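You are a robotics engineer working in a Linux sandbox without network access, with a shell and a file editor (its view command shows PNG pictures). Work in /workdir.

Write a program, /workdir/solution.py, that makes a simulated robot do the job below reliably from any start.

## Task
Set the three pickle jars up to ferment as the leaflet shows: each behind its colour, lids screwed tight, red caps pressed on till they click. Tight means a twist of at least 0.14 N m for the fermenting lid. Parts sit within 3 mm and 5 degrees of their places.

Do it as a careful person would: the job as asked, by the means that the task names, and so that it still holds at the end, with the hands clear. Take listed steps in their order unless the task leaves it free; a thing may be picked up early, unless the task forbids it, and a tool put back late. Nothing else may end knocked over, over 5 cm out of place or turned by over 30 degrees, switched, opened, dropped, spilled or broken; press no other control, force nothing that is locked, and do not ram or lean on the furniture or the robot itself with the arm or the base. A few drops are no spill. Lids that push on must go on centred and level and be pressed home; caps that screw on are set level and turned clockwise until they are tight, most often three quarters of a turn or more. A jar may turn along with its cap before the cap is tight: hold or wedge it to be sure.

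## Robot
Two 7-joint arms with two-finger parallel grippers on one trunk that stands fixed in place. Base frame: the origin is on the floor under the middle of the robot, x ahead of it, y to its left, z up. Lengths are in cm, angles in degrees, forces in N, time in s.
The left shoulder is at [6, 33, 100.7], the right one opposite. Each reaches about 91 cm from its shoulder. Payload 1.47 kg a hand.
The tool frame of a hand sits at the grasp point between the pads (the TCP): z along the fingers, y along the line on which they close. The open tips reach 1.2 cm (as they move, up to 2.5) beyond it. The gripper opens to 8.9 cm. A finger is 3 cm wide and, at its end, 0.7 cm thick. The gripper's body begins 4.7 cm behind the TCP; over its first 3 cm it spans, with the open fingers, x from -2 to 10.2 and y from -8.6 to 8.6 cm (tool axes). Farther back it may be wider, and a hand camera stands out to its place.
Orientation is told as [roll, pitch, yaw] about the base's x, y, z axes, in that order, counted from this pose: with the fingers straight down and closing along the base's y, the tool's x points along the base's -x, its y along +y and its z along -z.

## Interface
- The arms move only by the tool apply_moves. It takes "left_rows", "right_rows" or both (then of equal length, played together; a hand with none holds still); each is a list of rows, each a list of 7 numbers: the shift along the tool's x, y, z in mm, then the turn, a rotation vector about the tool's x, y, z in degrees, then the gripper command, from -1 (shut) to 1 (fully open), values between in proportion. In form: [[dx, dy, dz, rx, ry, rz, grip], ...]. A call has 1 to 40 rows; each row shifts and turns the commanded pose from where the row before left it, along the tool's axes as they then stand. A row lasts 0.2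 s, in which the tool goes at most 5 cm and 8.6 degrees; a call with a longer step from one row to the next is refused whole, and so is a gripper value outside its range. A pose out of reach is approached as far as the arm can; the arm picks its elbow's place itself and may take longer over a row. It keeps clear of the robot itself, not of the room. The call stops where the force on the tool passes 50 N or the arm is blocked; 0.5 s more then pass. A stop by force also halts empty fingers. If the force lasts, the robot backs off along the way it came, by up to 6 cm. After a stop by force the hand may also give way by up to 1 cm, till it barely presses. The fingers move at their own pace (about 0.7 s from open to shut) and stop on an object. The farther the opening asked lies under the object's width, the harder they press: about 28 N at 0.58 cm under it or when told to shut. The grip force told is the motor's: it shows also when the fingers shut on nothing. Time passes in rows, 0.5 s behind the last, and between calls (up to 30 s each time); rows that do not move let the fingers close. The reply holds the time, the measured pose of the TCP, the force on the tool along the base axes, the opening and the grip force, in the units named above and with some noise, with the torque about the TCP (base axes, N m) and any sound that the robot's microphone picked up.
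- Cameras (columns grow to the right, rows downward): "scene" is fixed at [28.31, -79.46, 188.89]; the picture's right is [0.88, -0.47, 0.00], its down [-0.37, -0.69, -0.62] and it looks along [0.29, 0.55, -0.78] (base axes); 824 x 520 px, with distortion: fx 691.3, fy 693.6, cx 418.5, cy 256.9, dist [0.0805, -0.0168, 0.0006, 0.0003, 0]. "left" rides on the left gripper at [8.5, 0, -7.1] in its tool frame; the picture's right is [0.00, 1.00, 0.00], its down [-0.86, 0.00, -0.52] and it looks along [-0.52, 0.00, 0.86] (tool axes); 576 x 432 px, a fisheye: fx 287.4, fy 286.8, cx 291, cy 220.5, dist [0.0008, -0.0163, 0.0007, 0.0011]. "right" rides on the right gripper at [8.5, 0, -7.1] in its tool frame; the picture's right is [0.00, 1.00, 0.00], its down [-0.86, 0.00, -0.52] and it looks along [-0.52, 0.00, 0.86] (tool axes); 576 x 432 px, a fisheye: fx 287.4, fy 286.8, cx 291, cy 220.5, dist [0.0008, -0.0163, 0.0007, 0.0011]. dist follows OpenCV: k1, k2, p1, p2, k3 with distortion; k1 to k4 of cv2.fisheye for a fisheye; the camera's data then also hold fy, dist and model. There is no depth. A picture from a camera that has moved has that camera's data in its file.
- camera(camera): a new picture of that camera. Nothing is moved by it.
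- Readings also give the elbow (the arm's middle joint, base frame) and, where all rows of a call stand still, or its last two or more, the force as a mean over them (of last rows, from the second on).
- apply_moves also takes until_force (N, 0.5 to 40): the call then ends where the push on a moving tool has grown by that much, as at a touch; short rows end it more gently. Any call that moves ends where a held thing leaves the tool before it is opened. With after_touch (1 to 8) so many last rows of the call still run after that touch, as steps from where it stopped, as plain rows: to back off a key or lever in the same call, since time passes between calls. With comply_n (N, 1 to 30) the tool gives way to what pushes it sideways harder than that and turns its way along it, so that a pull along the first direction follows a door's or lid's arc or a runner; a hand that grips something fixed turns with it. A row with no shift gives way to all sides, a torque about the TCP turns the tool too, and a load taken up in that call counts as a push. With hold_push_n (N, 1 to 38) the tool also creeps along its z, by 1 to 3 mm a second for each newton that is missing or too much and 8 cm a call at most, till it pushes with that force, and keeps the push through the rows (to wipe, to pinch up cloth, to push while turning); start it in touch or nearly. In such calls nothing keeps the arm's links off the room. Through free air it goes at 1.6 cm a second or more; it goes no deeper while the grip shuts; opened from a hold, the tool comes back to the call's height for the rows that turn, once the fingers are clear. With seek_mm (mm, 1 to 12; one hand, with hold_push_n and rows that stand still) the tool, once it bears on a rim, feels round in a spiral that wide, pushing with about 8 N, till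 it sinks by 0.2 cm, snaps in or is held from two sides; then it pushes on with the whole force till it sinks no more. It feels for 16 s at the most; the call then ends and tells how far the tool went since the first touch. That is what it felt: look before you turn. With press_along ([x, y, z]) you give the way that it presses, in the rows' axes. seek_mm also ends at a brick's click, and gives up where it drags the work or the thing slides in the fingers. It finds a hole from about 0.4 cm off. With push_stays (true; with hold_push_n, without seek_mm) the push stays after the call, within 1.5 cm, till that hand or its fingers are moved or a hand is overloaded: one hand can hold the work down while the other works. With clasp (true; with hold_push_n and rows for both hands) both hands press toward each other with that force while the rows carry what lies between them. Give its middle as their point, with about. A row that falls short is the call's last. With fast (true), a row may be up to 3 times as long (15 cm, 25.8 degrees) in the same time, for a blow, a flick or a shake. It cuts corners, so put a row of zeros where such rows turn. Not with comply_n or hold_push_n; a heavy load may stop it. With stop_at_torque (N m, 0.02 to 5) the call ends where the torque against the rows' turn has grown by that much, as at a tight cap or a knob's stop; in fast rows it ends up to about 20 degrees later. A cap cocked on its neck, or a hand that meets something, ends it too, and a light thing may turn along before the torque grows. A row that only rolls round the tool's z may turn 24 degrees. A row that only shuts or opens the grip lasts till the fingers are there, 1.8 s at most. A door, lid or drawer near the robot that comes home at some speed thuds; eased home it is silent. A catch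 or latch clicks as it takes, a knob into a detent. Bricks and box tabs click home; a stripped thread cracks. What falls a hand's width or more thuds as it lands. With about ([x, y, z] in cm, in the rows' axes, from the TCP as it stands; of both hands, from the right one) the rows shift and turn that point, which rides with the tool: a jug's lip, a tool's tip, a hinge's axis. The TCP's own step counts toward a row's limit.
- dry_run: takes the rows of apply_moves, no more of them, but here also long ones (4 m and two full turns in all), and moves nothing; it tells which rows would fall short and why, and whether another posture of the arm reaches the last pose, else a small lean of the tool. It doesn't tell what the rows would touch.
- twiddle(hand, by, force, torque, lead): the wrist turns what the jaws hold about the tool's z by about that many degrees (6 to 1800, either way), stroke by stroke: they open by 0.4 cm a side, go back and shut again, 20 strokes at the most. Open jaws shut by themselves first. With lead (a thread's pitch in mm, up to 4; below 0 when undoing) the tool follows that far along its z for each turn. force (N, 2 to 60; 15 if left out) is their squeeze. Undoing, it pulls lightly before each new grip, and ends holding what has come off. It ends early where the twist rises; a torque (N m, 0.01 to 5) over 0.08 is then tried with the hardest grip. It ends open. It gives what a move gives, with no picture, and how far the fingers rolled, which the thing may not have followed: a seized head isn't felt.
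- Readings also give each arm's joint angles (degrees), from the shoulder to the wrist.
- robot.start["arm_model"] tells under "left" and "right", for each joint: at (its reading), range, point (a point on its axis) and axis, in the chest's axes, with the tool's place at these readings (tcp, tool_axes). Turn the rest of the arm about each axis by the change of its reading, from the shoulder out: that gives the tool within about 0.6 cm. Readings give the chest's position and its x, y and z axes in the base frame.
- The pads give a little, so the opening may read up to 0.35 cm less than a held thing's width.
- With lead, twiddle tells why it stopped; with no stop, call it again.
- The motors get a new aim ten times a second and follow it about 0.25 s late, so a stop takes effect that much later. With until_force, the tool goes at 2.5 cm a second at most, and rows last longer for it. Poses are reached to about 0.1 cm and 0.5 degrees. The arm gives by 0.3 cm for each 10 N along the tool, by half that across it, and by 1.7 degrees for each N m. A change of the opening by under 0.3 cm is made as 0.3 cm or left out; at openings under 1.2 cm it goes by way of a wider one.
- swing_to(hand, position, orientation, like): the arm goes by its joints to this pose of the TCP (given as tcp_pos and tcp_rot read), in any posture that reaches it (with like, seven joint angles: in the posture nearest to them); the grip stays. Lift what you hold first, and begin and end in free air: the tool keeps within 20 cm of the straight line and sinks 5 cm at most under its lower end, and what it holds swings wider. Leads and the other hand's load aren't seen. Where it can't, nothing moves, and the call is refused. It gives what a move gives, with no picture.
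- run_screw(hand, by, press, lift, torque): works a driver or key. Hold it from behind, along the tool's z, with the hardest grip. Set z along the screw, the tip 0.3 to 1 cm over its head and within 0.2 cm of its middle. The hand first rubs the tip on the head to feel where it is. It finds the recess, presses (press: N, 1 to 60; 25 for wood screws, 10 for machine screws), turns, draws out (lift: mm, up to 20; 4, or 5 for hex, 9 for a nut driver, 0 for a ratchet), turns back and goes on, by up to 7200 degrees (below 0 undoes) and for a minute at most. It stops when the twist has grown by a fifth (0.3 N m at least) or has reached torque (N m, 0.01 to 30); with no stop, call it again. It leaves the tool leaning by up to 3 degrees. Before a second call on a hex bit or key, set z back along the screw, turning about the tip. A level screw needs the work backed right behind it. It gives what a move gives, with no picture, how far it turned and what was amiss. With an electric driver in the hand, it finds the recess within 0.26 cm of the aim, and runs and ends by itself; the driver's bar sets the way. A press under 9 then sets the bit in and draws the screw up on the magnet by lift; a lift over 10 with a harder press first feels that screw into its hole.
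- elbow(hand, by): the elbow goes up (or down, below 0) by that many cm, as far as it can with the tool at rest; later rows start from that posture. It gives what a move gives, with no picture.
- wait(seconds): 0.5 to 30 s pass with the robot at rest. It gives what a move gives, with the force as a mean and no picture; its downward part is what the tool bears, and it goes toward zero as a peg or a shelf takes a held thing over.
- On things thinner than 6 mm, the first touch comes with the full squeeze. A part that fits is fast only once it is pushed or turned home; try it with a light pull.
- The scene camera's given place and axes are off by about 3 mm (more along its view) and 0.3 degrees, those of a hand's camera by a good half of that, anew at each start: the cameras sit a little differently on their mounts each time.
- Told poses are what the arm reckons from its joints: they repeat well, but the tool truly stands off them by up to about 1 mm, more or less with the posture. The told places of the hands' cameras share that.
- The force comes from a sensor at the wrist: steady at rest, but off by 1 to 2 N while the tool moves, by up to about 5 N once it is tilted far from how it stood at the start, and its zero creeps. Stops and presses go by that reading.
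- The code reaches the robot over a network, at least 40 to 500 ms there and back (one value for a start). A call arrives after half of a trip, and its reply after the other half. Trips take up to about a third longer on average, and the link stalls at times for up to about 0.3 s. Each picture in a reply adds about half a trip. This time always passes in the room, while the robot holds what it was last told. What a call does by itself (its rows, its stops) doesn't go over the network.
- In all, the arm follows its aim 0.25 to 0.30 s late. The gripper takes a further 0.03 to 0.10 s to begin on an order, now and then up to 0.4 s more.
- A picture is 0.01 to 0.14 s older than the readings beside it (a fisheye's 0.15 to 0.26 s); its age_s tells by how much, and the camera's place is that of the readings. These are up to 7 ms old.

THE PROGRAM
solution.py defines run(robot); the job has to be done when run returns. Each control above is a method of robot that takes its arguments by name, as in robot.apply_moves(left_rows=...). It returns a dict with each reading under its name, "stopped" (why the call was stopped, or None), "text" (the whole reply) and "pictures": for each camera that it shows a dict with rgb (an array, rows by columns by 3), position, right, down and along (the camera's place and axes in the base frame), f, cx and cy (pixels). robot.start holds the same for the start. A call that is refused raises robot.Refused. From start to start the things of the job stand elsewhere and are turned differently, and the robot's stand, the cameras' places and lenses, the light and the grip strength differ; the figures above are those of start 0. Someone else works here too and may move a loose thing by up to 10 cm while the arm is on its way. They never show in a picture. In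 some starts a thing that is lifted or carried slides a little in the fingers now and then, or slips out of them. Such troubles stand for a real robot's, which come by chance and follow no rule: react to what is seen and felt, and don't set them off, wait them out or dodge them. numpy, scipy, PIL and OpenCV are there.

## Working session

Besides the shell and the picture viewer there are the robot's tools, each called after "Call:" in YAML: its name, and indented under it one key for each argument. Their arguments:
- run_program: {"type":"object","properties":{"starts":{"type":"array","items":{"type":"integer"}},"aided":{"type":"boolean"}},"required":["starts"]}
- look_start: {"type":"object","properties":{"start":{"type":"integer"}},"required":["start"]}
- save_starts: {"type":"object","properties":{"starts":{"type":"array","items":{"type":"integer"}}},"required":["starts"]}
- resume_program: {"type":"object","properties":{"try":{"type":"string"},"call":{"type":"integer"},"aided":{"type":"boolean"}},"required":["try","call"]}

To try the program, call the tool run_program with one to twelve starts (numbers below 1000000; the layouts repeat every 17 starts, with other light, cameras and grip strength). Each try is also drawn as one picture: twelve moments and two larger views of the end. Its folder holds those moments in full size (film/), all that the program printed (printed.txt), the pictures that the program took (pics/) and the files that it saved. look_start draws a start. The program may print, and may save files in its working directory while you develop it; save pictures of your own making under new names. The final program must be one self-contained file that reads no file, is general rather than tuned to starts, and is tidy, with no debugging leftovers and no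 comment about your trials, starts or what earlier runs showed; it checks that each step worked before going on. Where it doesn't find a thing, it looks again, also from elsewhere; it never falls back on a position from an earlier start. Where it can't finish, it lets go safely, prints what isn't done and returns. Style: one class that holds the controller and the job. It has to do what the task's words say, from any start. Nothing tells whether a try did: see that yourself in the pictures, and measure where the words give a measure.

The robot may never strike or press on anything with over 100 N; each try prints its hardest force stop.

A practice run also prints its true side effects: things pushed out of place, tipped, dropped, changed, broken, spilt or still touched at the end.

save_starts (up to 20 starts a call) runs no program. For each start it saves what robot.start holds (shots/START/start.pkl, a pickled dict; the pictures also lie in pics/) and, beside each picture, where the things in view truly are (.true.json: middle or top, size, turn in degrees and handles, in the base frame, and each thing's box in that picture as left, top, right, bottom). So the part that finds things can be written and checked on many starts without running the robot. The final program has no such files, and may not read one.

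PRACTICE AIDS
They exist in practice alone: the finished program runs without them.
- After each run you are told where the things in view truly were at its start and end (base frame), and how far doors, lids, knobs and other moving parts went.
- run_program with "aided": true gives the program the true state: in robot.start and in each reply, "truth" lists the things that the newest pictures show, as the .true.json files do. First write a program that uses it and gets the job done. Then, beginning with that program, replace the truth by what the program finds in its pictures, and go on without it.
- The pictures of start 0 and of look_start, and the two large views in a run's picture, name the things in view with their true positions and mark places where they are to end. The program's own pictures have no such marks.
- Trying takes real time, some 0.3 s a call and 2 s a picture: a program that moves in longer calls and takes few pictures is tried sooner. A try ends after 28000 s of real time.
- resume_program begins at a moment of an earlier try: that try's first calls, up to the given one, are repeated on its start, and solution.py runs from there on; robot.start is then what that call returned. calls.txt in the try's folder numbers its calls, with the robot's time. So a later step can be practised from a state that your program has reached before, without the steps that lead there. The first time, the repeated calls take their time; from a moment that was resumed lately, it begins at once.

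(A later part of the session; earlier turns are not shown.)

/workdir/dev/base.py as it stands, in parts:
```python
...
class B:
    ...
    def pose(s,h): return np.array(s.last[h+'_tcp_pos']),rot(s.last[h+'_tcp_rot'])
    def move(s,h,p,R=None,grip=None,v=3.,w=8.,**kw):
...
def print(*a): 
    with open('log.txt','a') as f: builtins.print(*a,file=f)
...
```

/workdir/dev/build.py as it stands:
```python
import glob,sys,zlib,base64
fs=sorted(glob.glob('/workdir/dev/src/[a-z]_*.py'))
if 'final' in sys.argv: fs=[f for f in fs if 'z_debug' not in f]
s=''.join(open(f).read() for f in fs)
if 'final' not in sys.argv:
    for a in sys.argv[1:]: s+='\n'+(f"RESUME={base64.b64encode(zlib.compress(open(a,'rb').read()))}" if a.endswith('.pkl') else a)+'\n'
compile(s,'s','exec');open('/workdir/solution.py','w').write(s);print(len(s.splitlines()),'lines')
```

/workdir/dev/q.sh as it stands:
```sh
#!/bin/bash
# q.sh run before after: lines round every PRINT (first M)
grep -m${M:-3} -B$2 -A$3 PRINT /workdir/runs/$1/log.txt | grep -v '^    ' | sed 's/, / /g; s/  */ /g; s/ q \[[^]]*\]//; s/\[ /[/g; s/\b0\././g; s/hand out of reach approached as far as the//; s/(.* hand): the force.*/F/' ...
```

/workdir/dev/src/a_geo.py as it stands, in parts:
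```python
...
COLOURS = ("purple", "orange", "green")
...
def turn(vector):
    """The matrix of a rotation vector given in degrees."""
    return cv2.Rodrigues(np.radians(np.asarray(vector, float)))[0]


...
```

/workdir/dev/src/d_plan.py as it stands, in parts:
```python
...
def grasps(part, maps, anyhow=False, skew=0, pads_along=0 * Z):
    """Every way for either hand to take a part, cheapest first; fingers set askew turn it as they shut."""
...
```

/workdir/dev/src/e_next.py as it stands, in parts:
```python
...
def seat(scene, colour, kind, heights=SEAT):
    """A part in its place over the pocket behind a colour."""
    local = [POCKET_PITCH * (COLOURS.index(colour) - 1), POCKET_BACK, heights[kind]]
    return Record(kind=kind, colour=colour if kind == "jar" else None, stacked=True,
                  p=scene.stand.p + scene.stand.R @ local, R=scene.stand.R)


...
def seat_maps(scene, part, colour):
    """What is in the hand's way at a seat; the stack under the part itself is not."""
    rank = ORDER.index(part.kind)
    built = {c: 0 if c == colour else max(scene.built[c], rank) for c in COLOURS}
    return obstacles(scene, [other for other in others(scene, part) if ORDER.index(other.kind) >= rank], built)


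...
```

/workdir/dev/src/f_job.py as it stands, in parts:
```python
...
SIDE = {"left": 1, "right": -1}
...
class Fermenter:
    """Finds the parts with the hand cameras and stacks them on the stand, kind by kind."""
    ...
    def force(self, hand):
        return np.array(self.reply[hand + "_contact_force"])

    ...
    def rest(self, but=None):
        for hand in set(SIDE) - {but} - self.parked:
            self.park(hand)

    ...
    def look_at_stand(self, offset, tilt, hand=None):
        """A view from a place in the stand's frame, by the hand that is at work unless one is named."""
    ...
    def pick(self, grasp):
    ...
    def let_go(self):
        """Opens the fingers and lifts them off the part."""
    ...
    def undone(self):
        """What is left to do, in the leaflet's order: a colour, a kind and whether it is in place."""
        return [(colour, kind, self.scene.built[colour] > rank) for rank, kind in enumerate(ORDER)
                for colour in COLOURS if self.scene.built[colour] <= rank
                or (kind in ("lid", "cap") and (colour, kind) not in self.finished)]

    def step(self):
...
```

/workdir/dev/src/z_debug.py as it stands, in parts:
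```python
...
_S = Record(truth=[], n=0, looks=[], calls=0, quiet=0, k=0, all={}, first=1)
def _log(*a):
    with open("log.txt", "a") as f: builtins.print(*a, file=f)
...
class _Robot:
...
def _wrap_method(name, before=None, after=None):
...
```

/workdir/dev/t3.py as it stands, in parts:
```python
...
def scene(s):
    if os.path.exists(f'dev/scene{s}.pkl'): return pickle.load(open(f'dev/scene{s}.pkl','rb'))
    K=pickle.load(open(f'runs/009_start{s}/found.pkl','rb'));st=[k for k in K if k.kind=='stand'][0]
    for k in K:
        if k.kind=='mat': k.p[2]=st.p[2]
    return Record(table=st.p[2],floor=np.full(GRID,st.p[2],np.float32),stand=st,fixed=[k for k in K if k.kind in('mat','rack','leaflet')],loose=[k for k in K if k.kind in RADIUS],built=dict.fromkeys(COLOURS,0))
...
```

Call:
run_program:
  starts: [263,264,265,266,267,268,269,270,271,272,274,275]

```text
start 263: the program ran to its end; ended at 1237 s after 556 calls; force stops 0; side effects: none; picture: runs/034_start263/film.png
truly, at the start (base frame, cm): jar stand middle [69.3, 11.5, 75.7], turned -85.0 degrees; red cabbage jar middle [73.7, 30.4, 80.0], turned -149.0 degrees; airlock middle [55.1, 8.0, 78.7], turned 145.0 degrees; airlock float middle [54.4, -4.0, 75.8], turned 134.0 degrees; carrot jar middle [73.9, 50.7, 80.0], turned -94.0 degrees; airlock middle [87.6, -24.1, 75.7], turned 118.0 degrees; airlock float middle [68.5, -17.0, 76.8], turned -90.0 degrees; gherkin jar middle [75.0, 42.6, 80.0], turned 113.0 degrees; airlock middle [55.3, -9.2, 78.7], turned 67.0 degrees; airlock float middle [84.6, -8.1, 75.8], turned -54.0 degrees; fermenting lid middle [61.9, 51.5, 76.3], turned -94.0 degrees; dust cap middle [61.0, -9.5, 75.7], turned -90.0 degrees; fermenting lid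 middle [61.3, 42.3, 76.3], turned -94.0 degrees; dust cap middle [61.0, -17.0, 75.7], turned -90.0 degrees; fermenting lid middle [60.7, 33.1, 76.3], turned -94.0 degrees; dust cap middle [61.9, -33.1, 74.7], turned 149.0 degrees
truly, at the end (base frame, cm): jar stand middle [69.2, 11.6, 75.7], turned -85.0 degrees; red cabbage jar middle [69.7, 19.8, 80.0], turned -87.0 degrees; airlock middle [70.4, 11.7, 89.2], turned 161.0 degrees; airlock float middle [69.7, 19.9, 90.8], turned 144.0 degrees; carrot jar middle [70.4, 11.7, 80.0], turned -87.0 degrees; airlock middle [71.2, 3.5, 89.2], turned 156.0 degrees; airlock float middle [71.4, 3.5, 90.8], turned -82.0 degrees; gherkin jar middle [71.2, 3.5, 80.0], turned -87.0 degrees; airlock middle [69.7, 19.9, 89.2], turned 97.0 degrees; airlock float middle [70.5, 11.7, 90.8], turned -44.0 degrees; fermenting lid middle [71.2, 3.5, 85.0], turned -156.0 degrees; dust cap middle [69.7, 19.9, 93.5], turned -57.0 degrees; fermenting lid middle [70.4, 11.7, 85.0], turned 175.0 degrees; dust cap middle [70.4, 11.7, 93.5], turned -60.0 degrees; fermenting lid middle [69.7, 19.8, 85.0], turned -171.0 degrees; dust cap middle [71.2, 3.5, 93.5], turned -91.0 degrees
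All three jars are set up.

start 264: the program ran to its end; ended at 1398 s after 577 calls; force stops 0; side effects: none; picture: runs/034_start264/film.png
truly, at the start (base frame, cm): jar stand middle [66.8, 7.6, 75.7], turned -90.0 degrees; red cabbage jar middle [76.2, 26.5, 80.0], turned 42.0 degrees; airlock middle [66.5, -37.5, 78.7], turned 30.0 degrees; airlock float middle [52.4, 5.4, 75.8], turned -147.0 degrees; carrot jar middle [73.7, 45.8, 80.0], turned -85.0 degrees; airlock middle [83.4, -34.2, 78.7], turned 16.0 degrees; airlock float middle [68.0, -23.3, 76.8], turned -92.0 degrees; gherkin jar middle [74.5, 36.6, 80.0], turned -85.0 degrees; airlock middle [81.3, -10.2, 78.7], turned 76.0 degrees; airlock float middle [81.9, -27.9, 75.0], turned -90.0 degrees; fermenting lid middle [61.7, 44.8, 76.3], turned -85.0 degrees; dust cap middle [60.7, -15.6, 75.7], turned -92.0 degrees; fermenting lid middle [62.5, 35.6, 76.3], turned -85.0 degrees; dust cap middle [61.6, -21.8, 75.7], turned 85.0 degrees; fermenting lid middle [63.3, 26.5, 76.3], turned -85.0 degrees; dust cap middle [59.2, -35.7, 75.7], turned 112.0 degrees
truly, at the end (base frame, cm): jar stand middle [66.8, 7.6, 75.7], turned -90.0 degrees; red cabbage jar middle [67.9, 15.9, 80.0], turned -92.0 degrees; airlock middle [68.0, 7.7, 89.2], turned 61.0 degrees; airlock float middle [67.8, 15.8, 90.8], turned -122.0 degrees; carrot jar middle [68.0, 7.7, 80.0], turned -92.0 degrees; airlock middle [67.9, 15.9, 89.2], turned 62.0 degrees; airlock float middle [68.0, -0.6, 90.8], turned -81.0 degrees; gherkin jar middle [68.0, -0.5, 80.0], turned -92.0 degrees; airlock middle [68.0, -0.5, 89.2], turned 91.0 degrees; airlock float middle [68.1, 7.6, 90.8], turned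 -131.0 degrees; fermenting lid middle [68.0, 7.7, 85.0], turned -163.0 degrees; dust cap middle [68.0, 7.7, 93.5], turned -28.0 degrees; fermenting lid middle [67.9, 15.9, 85.0], turned -118.0 degrees; dust cap middle [67.9, 15.9, 93.5], turned 120.0 degrees; fermenting lid middle [68.0, -0.5, 85.0], turned -103.0 degrees; dust cap middle [68.0, -0.5, 93.5], turned 141.0 degrees
l changed by as much as was asked; the commanded pose now lies on the row's line, as far along as the tool got
All three jars are set up.

start 265: the program ran to its end; ended at 1132 s after 534 calls; force stops 0; side effects: none; picture: runs/034_start265/film.png
truly, at the start (base frame, cm): jar stand middle [68.5, 2.0, 75.7], turned -90.0 degrees; red cabbage jar middle [75.0, 22.0, 80.0], turned 130.0 degrees; airlock middle [82.5, -2.6, 78.7], turned 92.0 degrees; airlock float middle [51.1, 4.7, 75.8], turned 39.0 degrees; carrot jar middle [75.2, 40.5, 80.0], turned -87.0 degrees; airlock middle [80.4, -8.7, 78.7], turned 54.0 degrees; airlock float middle [67.1, -26.5, 76.8], turned -93.0 degrees; gherkin jar middle [75.7, 31.3, 80.0], turned -87.0 degrees; airlock middle [81.3, -25.8, 78.7], turned 75.0 degrees; airlock float middle [59.0, -13.3, 76.8], turned 20.0 degrees; fermenting lid middle [61.1, 41.0, 76.3], turned 34.0 degrees; dust cap middle [59.9, -18.6, 75.7], turned -93.0 degrees; fermenting lid middle [63.7, 30.7, 76.3], turned -87.0 degrees; dust cap middle [59.6, -26.1, 75.7], turned -93.0 degrees; fermenting lid middle [62.4, 21.2, 76.3], turned 46.0 degrees; dust cap middle [60.4, -44.0, 74.7], turned 33.0 degrees
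truly, at the end (base frame, cm): jar stand middle [68.5, 1.9, 75.7], turned -90.0 degrees; red cabbage jar middle [69.8, 10.1, 80.0], turned -92.0 degrees; airlock middle [69.8, 10.1, 89.2], turned 62.0 degrees; airlock float middle [69.8, 10.1, 90.8], turned 59.0 degrees; carrot jar middle [69.7, 1.9, 80.0], turned -93.0 degrees; airlock middle [69.6, -6.3, 89.2], turned 9.0 degrees; airlock float middle [69.6, -6.3, 90.8], turned -64.0 degrees; gherkin jar middle [69.7, -6.3, 80.0], turned -93.0 degrees; airlock middle [69.7, 1.9, 89.2], turned 105.0 degrees; airlock float middle [69.6, 1.9, 90.8], turned 38.0 degrees; fermenting lid middle [69.8, 10.1, 85.0], turned -43.0 degrees; dust cap middle [69.8, 10.1, 93.5], turned -60.0 degrees; fermenting lid middle [69.7, 1.9, 85.0], turned -135.0 degrees; dust cap middle [69.6, -6.3, 93.5], turned -110.0 degrees; fermenting lid middle [69.7, -6.3, 85.0], turned 14.0 degrees; dust cap middle [69.7, 1.9, 93.5], turned 123.0 degrees
All three jars are set up.

start 266: the program ran to its end; ended at 1171 s after 519 calls; force stops 0; side effects: none; picture: runs/034_start266/film.png
truly, at the start (base frame, cm): jar stand middle [66.7, 6.1, 75.7], turned -96.0 degrees; red cabbage jar middle [72.7, 27.4, 80.0], turned -176.0 degrees; airlock middle [79.8, -0.3, 78.7], turned -63.0 degrees; airlock float middle [52.1, 12.8, 75.8], turned 168.0 degrees; carrot jar middle [72.9, 46.3, 80.0], turned -85.0 degrees; airlock middle [82.2, -8.3, 78.7], turned -87.0 degrees; airlock float middle [70.7, -22.2, 76.8], turned -89.0 degrees; gherkin jar middle [73.7, 37.1, 80.0], turned -85.0 degrees; airlock middle [84.6, -22.5, 75.7], turned -47.0 degrees; airlock float middle [53.2, -17.1, 75.8], turned 123.0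 degrees; fermenting lid middle [58.3, 46.5, 76.3], turned 65.0 degrees; dust cap middle [65.0, -11.6, 75.7], turned -155.0 degrees; fermenting lid middle [61.8, 36.0, 76.3], turned -85.0 degrees; dust cap middle [63.2, -22.3, 75.7], turned -89.0 degrees; fermenting lid middle [62.6, 26.9, 76.3], turned -85.0 degrees; dust cap middle [63.5, -36.8, 75.3], turned -176.0 degrees
truly, at the end (base frame, cm): jar stand middle [66.8, 6.1, 75.7], turned -96.0 degrees; red cabbage jar middle [68.9, 14.1, 80.0], turned -99.0 degrees; airlock middle [67.0, -2.1, 89.2], turned -85.0 degrees; airlock float middle [68.7, 14.2, 90.8], turned -179.0 degrees; carrot jar middle [68.0, 6.0, 80.0], turned -98.0 degrees; airlock middle [68.0, 6.0, 89.2], turned -87.0 degrees; airlock float middle [66.9, -2.1, 90.8], turned -82.0 degrees; gherkin jar middle [67.0, -2.2, 80.0], turned -99.0 degrees; airlock middle [68.8, 14.1, 89.2], turned -30.0 degrees; airlock float middle [67.8, 5.9, 90.8], turned 132.0 degrees; fermenting lid middle [67.0, -2.2, 85.0], turned -13.0 degrees; dust cap middle [68.8, 14.1, 93.5], turned 175.0 degrees; fermenting lid middle [68.9, 14.1, 85.0], turned -117.0 degrees; dust cap middle [67.0, -2.1, 93.5], turned -75.0 degrees; fermenting lid middle [68.0, 6.0, 85.0], turned -147.0 degrees; dust cap middle [68.0, 6.0, 93.5], turned 125.0 degrees
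All three jars are set up.

start 267: the program ran to its end; ended at 1569 s after 663 calls; force stops 0; side effects: none; picture: runs/034_start267/film.png
truly, at the start (base frame, cm): jar stand middle [68.7, 6.0, 75.7], turned -93.0 degrees; red cabbage jar middle [75.0, 29.3, 80.0], turned -78.0 degrees; airlock middle [54.3, -22.8, 78.7], turned 81.0 degrees; airlock float middle [73.3, -33.4, 76.8], turned 57.0 degrees; carrot jar middle [71.1, 47.2, 80.0], turned -78.0 degrees; airlock middle [79.1, 0.0, 78.7], turned 170.0 degrees; airlock float middle [68.5, -22.0, 76.8], turned -90.0 degrees; gherkin jar middle [73.0, 38.3, 80.0], turned -78.0 degrees; airlock middle [58.0, -38.1, 78.7], turned -30.0 degrees; airlock float middle [52.4, -2.2, 75.8], turned 148.0 degrees; fermenting lid middle [59.4, 44.7, 76.3], turned -78.0 degrees; dust cap middle [61.0, -14.5, 75.7], turned -90.0 degrees; fermenting lid middle [62.3, 36.5, 76.3], turned 66.0 degrees; dust cap middle [61.0, -22.0, 75.7], turned -90.0 degrees; fermenting lid middle [63.2, 26.7, 76.3], turned -78.0 degrees; dust cap middle [61.0, -29.5, 75.7], turned -90.0 degrees
truly, at the end (base frame, cm): jar stand middle [68.8, 6.0, 75.7], turned -94.0 degrees; red cabbage jar middle [70.5, 14.2, 80.0], turned -96.0 degrees; airlock middle [69.4, -2.2, 89.2], turned 96.0 degrees; airlock float middle [69.8, 5.9, 90.8], turned 92.0 degrees; carrot jar middle [70.0, 6.0, 80.0], turned -96.0 degrees; airlock middle [70.5, 14.1, 89.2], turned -174.0 degrees; airlock float middle [69.3, -2.3, 90.8], turned -82.0 degrees; gherkin jar middle [69.4, -2.2, 80.0], turned -96.0 degrees; airlock middle [70.0, 6.0, 89.2], turned 30.0 degrees; airlock float middle [70.3, 14.1, 90.8], turned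 149.0 degrees; fermenting lid middle [70.0, 6.0, 85.0], turned -110.0 degrees; dust cap middle [70.0, 6.0, 93.5], turned -60.0 degrees; fermenting lid middle [69.4, -2.2, 85.0], turned 0.0 degrees; dust cap middle [70.5, 14.1, 93.5], turned -60.0 degrees; fermenting lid middle [70.5, 14.2, 85.0], turned -140.0 degrees; dust cap middle [69.4, -2.2, 93.5], turned 30.0 degrees
Trouble: the lid is not where it was
s way: stopped in row 7 (right hand): the held thing left the tool; the commanded pose is now the measured one
All three jars are set up.

start 268: the program ran to its end; ended at 1236 s after 520 calls; force stops 0; side effects: none; picture: runs/034_start268/film.png
truly, at the start (base frame, cm): jar stand middle [71.9, 7.7, 75.7], turned -103.0 degrees; red cabbage jar middle [74.8, 27.0, 80.0], turned -90.0 degrees; airlock middle [54.5, -5.3, 78.7], turned 11.0 degrees; airlock float middle [66.1, -11.5, 76.8], turned 86.0 degrees; carrot jar middle [74.8, 45.4, 80.0], turned -90.0 degrees; airlock middle [55.4, -28.3, 78.7], turned 4.0 degrees; airlock float middle [69.3, -24.5, 76.8], turned -93.0 degrees; gherkin jar middle [74.8, 36.2, 80.0], turned -90.0 degrees; airlock middle [51.6, -18.5, 78.7], turned 15.0 degrees; airlock float middle [73.8, -14.1, 76.8], turned -174.0 degrees; fermenting lid middle [62.8, 45.4, 76.3], turned -90.0 degrees; dust cap middle [62.1, -16.7, 75.7], turned -93.0 degrees; fermenting lid middle [62.8, 36.2, 76.3], turned -90.0 degrees; dust cap middle [61.8, -24.2, 75.7], turned -93.0 degrees; fermenting lid middle [62.8, 27.0, 76.3], turned -90.0 degrees; dust cap middle [60.0, -36.2, 75.7], turned 73.0 degrees
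truly, at the end (base frame, cm): jar stand middle [72.0, 7.6, 75.7], turned -103.0 degrees; red cabbage jar middle [75.0, 15.3, 80.0], turned -106.0 degrees; airlock middle [71.3, -0.6, 89.2], turned 26.0 degrees; airlock float middle [75.0, 15.4, 90.8], turned 97.0 degrees; carrot jar middle [73.2, 7.3, 80.0], turned -106.0 degrees; airlock middle [75.0, 15.3, 89.2], turned 33.0 degrees; airlock float middle [71.2, -0.6, 90.8], turned -78.0 degrees; gherkin jar middle [71.3, -0.6, 80.0], turned -106.0 degrees; airlock middle [73.1, 7.3, 89.2], turned 47.0 degrees; airlock float middle [73.2, 7.2, 90.8], turned -162.0 degrees; fermenting lid middle [71.3, -0.6, 85.0], turned -168.0 degrees; dust cap middle [75.0, 15.3, 93.5], turned -48.0 degrees; fermenting lid middle [73.2, 7.3, 85.0], turned -121.0 degrees; dust cap middle [73.1, 7.3, 93.5], turned -62.0 degrees; fermenting lid middle [75.0, 15.3, 85.0], turned -78.0 degrees; dust cap middle [71.3, -0.6, 93.5], turned 103.0 degrees
All three jars are set up.

start 269: the program ran to its end; ended at 1669 s after 725 calls; force stops 0; side effects: none; picture: runs/034_start269/film.png
truly, at the start (base frame, cm): jar stand middle [69.0, 1.2, 75.7], turned -99.0 degrees; red cabbage jar middle [71.6, 22.2, 80.0], turned 103.0 degrees; airlock middle [64.5, -18.3, 76.7], turned -2.0 degrees; airlock float middle [52.5, -7.1, 75.8], turned 70.0 degrees; carrot jar middle [74.7, 39.1, 80.0], turned -95.0 degrees; airlock middle [84.2, -35.5, 78.7], turned -61.0 degrees; airlock float middle [68.5, -27.0, 76.8], turned -90.0 degrees; gherkin jar middle [73.9, 29.9, 80.0], turned -95.0 degrees; airlock middle [82.9, -19.0, 78.7], turned 71.0 degrees; airlock float middle [70.1, -44.1, 75.8], turned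 11.0 degrees; fermenting lid middle [62.7, 40.1, 76.3], turned -95.0 degrees; dust cap middle [61.6, -20.6, 75.7], turned 29.0 degrees; fermenting lid middle [63.1, 30.9, 76.3], turned -168.0 degrees; dust cap middle [61.0, -27.0, 75.7], turned -90.0 degrees; fermenting lid middle [60.0, 20.8, 76.3], turned 103.0 degrees; dust cap middle [61.6, -33.4, 75.7], turned -142.0 degrees
truly, at the end (base frame, cm): jar stand middle [69.0, 1.2, 75.7], turned -99.0 degrees; red cabbage jar middle [71.5, 9.1, 80.0], turned -102.0 degrees; airlock middle [68.9, -7.1, 89.2], turned -1.0 degrees; airlock float middle [71.5, 9.2, 90.8], turned 97.0 degrees; carrot jar middle [70.2, 1.0, 80.0], turned -99.0 degrees; airlock middle [71.6, 9.2, 89.2], turned -30.0 degrees; airlock float middle [68.9, -7.0, 90.8], turned -140.0 degrees; gherkin jar middle [68.9, -7.0, 80.0], turned -102.0 degrees; airlock middle [70.2, 1.0, 89.2], turned 71.0 degrees; airlock float middle [70.2, 0.8, 90.8], turned 47.0 degrees; fermenting lid middle [70.2, 1.0, 85.0], turned -155.0 degrees; dust cap middle [71.6, 9.2, 93.5], turned 60.0 degrees; fermenting lid middle [71.5, 9.1, 85.0], turned -155.0 degrees; dust cap middle [70.2, 1.0, 93.5], turned -1.0 degrees; fermenting lid middle [68.9, -7.0, 85.0], turned 56.0 degrees; dust cap middle [68.9, -7.1, 93.5], turned -66.0 degrees
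s way: stopped in row 7 (right hand): the held thing left the tool; the commanded pose is now the measured one
All three jars are set up.

start 270: the program ran to its end; ended at 1490 s after 677 calls; force stops 0; side effects: none; picture: runs/034_start270/film.png
truly, at the start (base frame, cm): jar stand middle [67.8, 6.2, 75.7], turned -90.0 degrees; red cabbage jar middle [71.9, 26.5, 80.0], turned 108.0 degrees; airlock middle [79.6, -9.0, 78.7], turned 177.0 degrees; airlock float middle [54.0, -31.2, 75.8], turned 43.0 degrees; carrot jar middle [78.9, 43.7, 80.0], turned -69.0 degrees; airlock middle [57.1, -7.9, 78.7], turned -115.0 degrees; airlock float middle [69.3, -22.9, 76.8], turned -90.0 degrees; gherkin jar middle [75.5, 35.4, 80.0], turned -102.0 degrees; airlock middle [72.1, -14.4, 76.7], turned -162.0 degrees; airlock float middle [84.7, -6.3, 75.8], turned 25.0 degrees; fermenting lid middle [65.6, 46.9, 76.3], turned -102.0 degrees; dust cap middle [63.4, -13.9, 75.7], turned -85.0 degrees; fermenting lid middle [63.8, 37.8, 76.3], turned -102.0 degrees; dust cap middle [63.4, -23.1, 75.7], turned -97.0 degrees; fermenting lid middle [61.9, 28.8, 76.3], turned -102.0 degrees; dust cap middle [64.2, -36.7, 75.5], turned -40.0 degrees
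truly, at the end (base frame, cm): jar stand middle [67.8, 6.2, 75.7], turned -90.0 degrees; red cabbage jar middle [69.1, 14.5, 80.0], turned -90.0 degrees; airlock middle [69.0, 6.2, 89.2], turned 164.0 degrees; airlock float middle [69.1, 14.2, 90.8], turned 89.0 degrees; carrot jar middle [69.0, 6.2, 80.0], turned -91.0 degrees; airlock middle [69.1, 14.5, 89.2], turned -91.0 degrees; airlock float middle [68.9, -2.0, 90.8], turned -82.0 degrees; gherkin jar middle [69.0, -2.0, 80.0], turned -92.0 degrees; airlock middle [69.0, -2.0, 89.2], turned 121.0 degrees; airlock float middle [69.1, 5.9, 90.8], turned 26.0 degrees; fermenting lid middle [69.0, -2.0, 85.0], turned -163.0 degrees; dust cap middle [69.1, 14.5, 93.5], turned -61.0 degrees; fermenting lid middle [69.0, 6.2, 85.0], turned 168.0 degrees; dust cap middle [69.0, 6.2, 93.5], turned -80.0 degrees; fermenting lid middle [69.1, 14.5, 85.0], turned 169.0 degrees; dust cap middle [69.0, -2.0, 93.5], turned 74.0 degrees
All three jars are set up.

start 271: the program ran to its end; ended at 1636 s after 683 calls; force stops 0; side effects: none; picture: runs/034_start271/film.png
truly, at the start (base frame, cm): jar stand middle [67.7, 2.9, 75.7], turned -86.0 degrees; red cabbage jar middle [76.3, 23.0, 80.0], turned -86.0 degrees; airlock middle [75.5, -43.2, 75.6], turned -102.0 degrees; airlock float middle [83.3, -33.0, 75.8], turned -24.0 degrees; carrot jar middle [74.9, 41.3, 80.0], turned -86.0 degrees; airlock middle [68.8, -14.8, 76.7], turned -44.0 degrees; airlock float middle [68.5, -27.0, 76.8], turned -90.0 degrees; gherkin jar middle [75.2, 33.1, 80.0], turned -80.0 degrees; airlock middle [51.8, -13.3, 78.7], turned -95.0 degrees; airlock float middle [78.1, -10.0, 75.8], turned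 153.0 degrees; fermenting lid middle [62.9, 40.4, 76.3], turned -86.0 degrees; dust cap middle [61.7, -16.9, 75.7], turned 103.0 degrees; fermenting lid middle [64.4, 30.7, 76.3], turned -37.0 degrees; dust cap middle [62.9, -23.3, 75.7], turned -114.0 degrees; fermenting lid middle [64.3, 22.0, 76.3], turned -86.0 degrees; dust cap middle [61.5, -39.0, 75.7], turned 36.0 degrees
truly, at the end (base frame, cm): jar stand middle [67.7, 2.9, 75.7], turned -86.0 degrees; red cabbage jar middle [68.4, 11.2, 80.0], turned -89.0 degrees; airlock middle [69.0, 3.0, 89.2], turned -165.0 degrees; airlock float middle [69.0, 2.9, 90.8], turned 11.0 degrees; carrot jar middle [69.0, 3.0, 80.0], turned -88.0 degrees; airlock middle [68.4, 11.2, 89.2], turned 121.0 degrees; airlock float middle [69.4, -5.2, 90.8], turned -54.0 degrees; gherkin jar middle [69.5, -5.2, 80.0], turned -86.0 degrees; airlock middle [69.5, -5.2, 89.2], turned -69.0 degrees; airlock float middle [68.4, 11.1, 90.8], turned 103.0 degrees; fermenting lid middle [68.4, 11.2, 85.0], turned -132.0 degrees; dust cap middle [68.4, 11.2, 93.5], turned 149.0 degrees; fermenting lid middle [69.0, 3.0, 85.0], turned -99.0 degrees; dust cap middle [69.0, 3.0, 93.5], turned -100.0 degrees; fermenting lid middle [69.5, -5.2, 85.0], turned -86.0 degrees; dust cap middle [69.5, -5.2, 93.5], turned 77.0 degrees
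All three jars are set up.

start 272: the program ran to its end; ended at 1335 s after 540 calls; force stops 0; side effects: none; picture: runs/034_start272/film.png
truly, at the start (base frame, cm): jar stand middle [70.0, 0.9, 75.7], turned -93.0 degrees; red cabbage jar middle [75.6, 21.5, 80.0], turned -89.0 degrees; airlock middle [56.6, -18.3, 78.7], turned -41.0 degrees; airlock float middle [79.6, 4.5, 75.8], turned -83.0 degrees; carrot jar middle [75.4, 39.9, 80.0], turned -89.0 degrees; airlock middle [84.2, -26.4, 78.7], turned 172.0 degrees; airlock float middle [70.1, -27.6, 76.8], turned -94.0 degrees; gherkin jar middle [75.5, 30.7, 80.0], turned -89.0 degrees; airlock middle [83.0, -36.7, 78.7], turned -30.0 degrees; airlock float middle [68.2, -42.4, 75.0], turned -178.0 degrees; fermenting lid middle [63.4, 39.8, 76.3], turned -89.0 degrees; dust cap middle [63.1, -19.6, 75.7], turned -94.0 degrees; fermenting lid middle [63.5, 30.6, 76.3], turned -89.0 degrees; dust cap middle [62.6, -27.1, 75.7], turned -94.0 degrees; fermenting lid middle [62.3, 19.7, 76.3], turned -163.0 degrees; dust cap middle [61.8, -39.4, 75.7], turned -78.0 degrees
truly, at the end (base frame, cm): jar stand middle [70.0, 0.9, 75.7], turned -94.0 degrees; red cabbage jar middle [71.8, 9.0, 80.0], turned -96.0 degrees; airlock middle [70.7, -7.4, 89.2], turned -26.0 degrees; airlock float middle [71.7, 8.9, 90.8], turned -117.0 degrees; carrot jar middle [71.2, 0.8, 80.0], turned -96.0 degrees; airlock middle [71.2, 0.8, 89.2], turned 172.0 degrees; airlock float middle [71.2, 0.6, 90.8], turned -65.0 degrees; gherkin jar middle [70.7, -7.4, 80.0], turned -96.0 degrees; airlock middle [71.7, 9.0, 89.2], turned 0.0 degrees; airlock float middle [70.5, -7.5, 90.8], turned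 -149.0 degrees; fermenting lid middle [71.8, 9.0, 85.0], turned -137.0 degrees; dust cap middle [71.7, 9.0, 93.5], turned -64.0 degrees; fermenting lid middle [71.2, 0.8, 85.0], turned -152.0 degrees; dust cap middle [71.2, 0.8, 93.5], turned -34.0 degrees; fermenting lid middle [70.7, -7.4, 85.0], turned 165.0 degrees; dust cap middle [70.7, -7.4, 93.5], turned -63.0 degrees
All three jars are set up.

start 274: the program ran to its end; ended at 1181 s after 566 calls; force stops 0; side effects: none; picture: runs/034_start274/film.png
truly, at the start (base frame, cm): jar stand middle [69.9, 16.1, 75.7], turned -72.0 degrees; red cabbage jar middle [76.4, 36.4, 80.0], turned -87.0 degrees; airlock middle [85.8, 4.5, 78.7], turned 34.0 degrees; airlock float middle [62.6, -27.2, 76.8], turned -167.0 degrees; carrot jar middle [75.5, 54.8, 80.0], turned -87.0 degrees; airlock middle [54.4, -27.4, 78.7], turned -132.0 degrees; airlock float middle [66.6, -15.5, 76.8], turned -84.0 degrees; gherkin jar middle [77.1, 46.4, 80.0], turned -20.0 degrees; airlock middle [71.8, -26.7, 76.7], turned 63.0 degrees; airlock float middle [55.6, 7.4, 75.8], turned -15.0 degrees; fermenting lid middle [63.6, 54.2, 76.3], turned -87.0 degrees; dust cap middle [58.2, -5.3, 75.7], turned 13.0 degrees; fermenting lid middle [64.0, 45.0, 76.3], turned -87.0 degrees; dust cap middle [58.7, -11.9, 75.7], turned -71.0 degrees; fermenting lid middle [64.4, 35.9, 76.3], turned -87.0 degrees; dust cap middle [60.1, -19.2, 75.7], turned 112.0 degrees
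truly, at the end (base frame, cm): jar stand middle [70.0, 16.2, 75.7], turned -73.0 degrees; red cabbage jar middle [68.7, 24.3, 80.0], turned -75.0 degrees; airlock middle [68.7, 24.4, 89.2], turned 34.0 degrees; airlock float middle [71.2, 16.6, 90.8], turned -136.0 degrees; carrot jar middle [71.1, 16.5, 80.0], turned -75.0 degrees; airlock middle [73.6, 8.7, 89.2], turned -102.0 degrees; airlock float middle [73.5, 8.9, 90.8], turned -52.0 degrees; gherkin jar middle [73.6, 8.7, 80.0], turned -75.0 degrees; airlock middle [71.1, 16.6, 89.2], turned 120.0 degrees; airlock float middle [68.6, 24.4, 90.8], turned 6.0 degrees; fermenting lid middle [71.1, 16.5, 85.0], turned -151.0 degrees; dust cap middle [68.7, 24.4, 93.5], turned 23.0 degrees; fermenting lid middle [68.7, 24.3, 85.0], turned -165.0 degrees; dust cap middle [71.1, 16.6, 93.5], turned -26.0 degrees; fermenting lid middle [73.6, 8.7, 85.0], turned -119.0 degrees; dust cap middle [73.6, 8.7, 93.5], turned 140.0 degrees
All three jars are set up.

start 275: the program ran to its end; ended at 1570 s after 660 calls; force stops 0; side effects: none; picture: runs/034_start275/film.png
truly, at the start (base frame, cm): jar stand middle [68.3, 5.8, 75.7], turned -93.0 degrees; red cabbage jar middle [75.1, 26.1, 80.0], turned 164.0 degrees; airlock middle [58.0, -5.9, 78.7], turned -123.0 degrees; airlock float middle [51.1, -2.2, 75.8], turned 172.0 degrees; carrot jar middle [72.0, 45.1, 80.0], turned -84.0 degrees; airlock middle [69.1, -27.5, 76.7], turned 73.0 degrees; airlock float middle [68.5, -22.0, 76.8], turned -90.0 degrees; gherkin jar middle [73.0, 36.0, 80.0], turned -84.0 degrees; airlock middle [81.7, -5.0, 78.7], turned 117.0 degrees; airlock float middle [76.0, -34.5, 76.8], turned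 81.0 degrees; fermenting lid middle [60.1, 43.9, 76.3], turned -84.0 degrees; dust cap middle [61.0, -14.5, 75.7], turned -90.0 degrees; fermenting lid middle [61.0, 34.8, 76.3], turned -84.0 degrees; dust cap middle [61.3, -23.3, 75.7], turned -104.0 degrees; fermenting lid middle [62.0, 25.6, 76.3], turned -84.0 degrees; dust cap middle [62.3, -38.7, 74.7], turned -29.0 degrees
truly, at the end (base frame, cm): jar stand middle [68.4, 5.8, 75.7], turned -93.0 degrees; red cabbage jar middle [70.0, 13.9, 80.0], turned -95.0 degrees; airlock middle [70.0, 13.9, 89.2], turned -107.0 degrees; airlock float middle [69.9, 13.9, 90.8], turned -161.0 degrees; carrot jar middle [69.6, 5.7, 80.0], turned -95.0 degrees; airlock middle [69.6, 5.8, 89.2], turned 89.0 degrees; airlock float middle [69.1, -2.7, 90.8], turned -82.0 degrees; gherkin jar middle [69.1, -2.5, 80.0], turned -95.0 degrees; airlock middle [69.1, -2.5, 89.2], turned 88.0 degrees; airlock float middle [69.6, 5.6, 90.8], turned 46.0 degrees; fermenting lid middle [69.6, 5.7, 85.0], turned 169.0 degrees; dust cap middle [70.0, 13.9, 93.5], turned -63.0 degrees; fermenting lid middle [70.0, 13.9, 85.0], turned 169.0 degrees; dust cap middle [69.1, -2.5, 93.5], turned -89.0 degrees; fermenting lid middle [69.1, -2.5, 85.0], turned -116.0 degrees; dust cap middle [69.6, 5.8, 93.5], turned 73.0 degrees
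l changed by as much as was asked; the commanded pose now lies on the row's line, as far along as the tool got
Trouble: the cap is not where it was
All three jars are set up.
```

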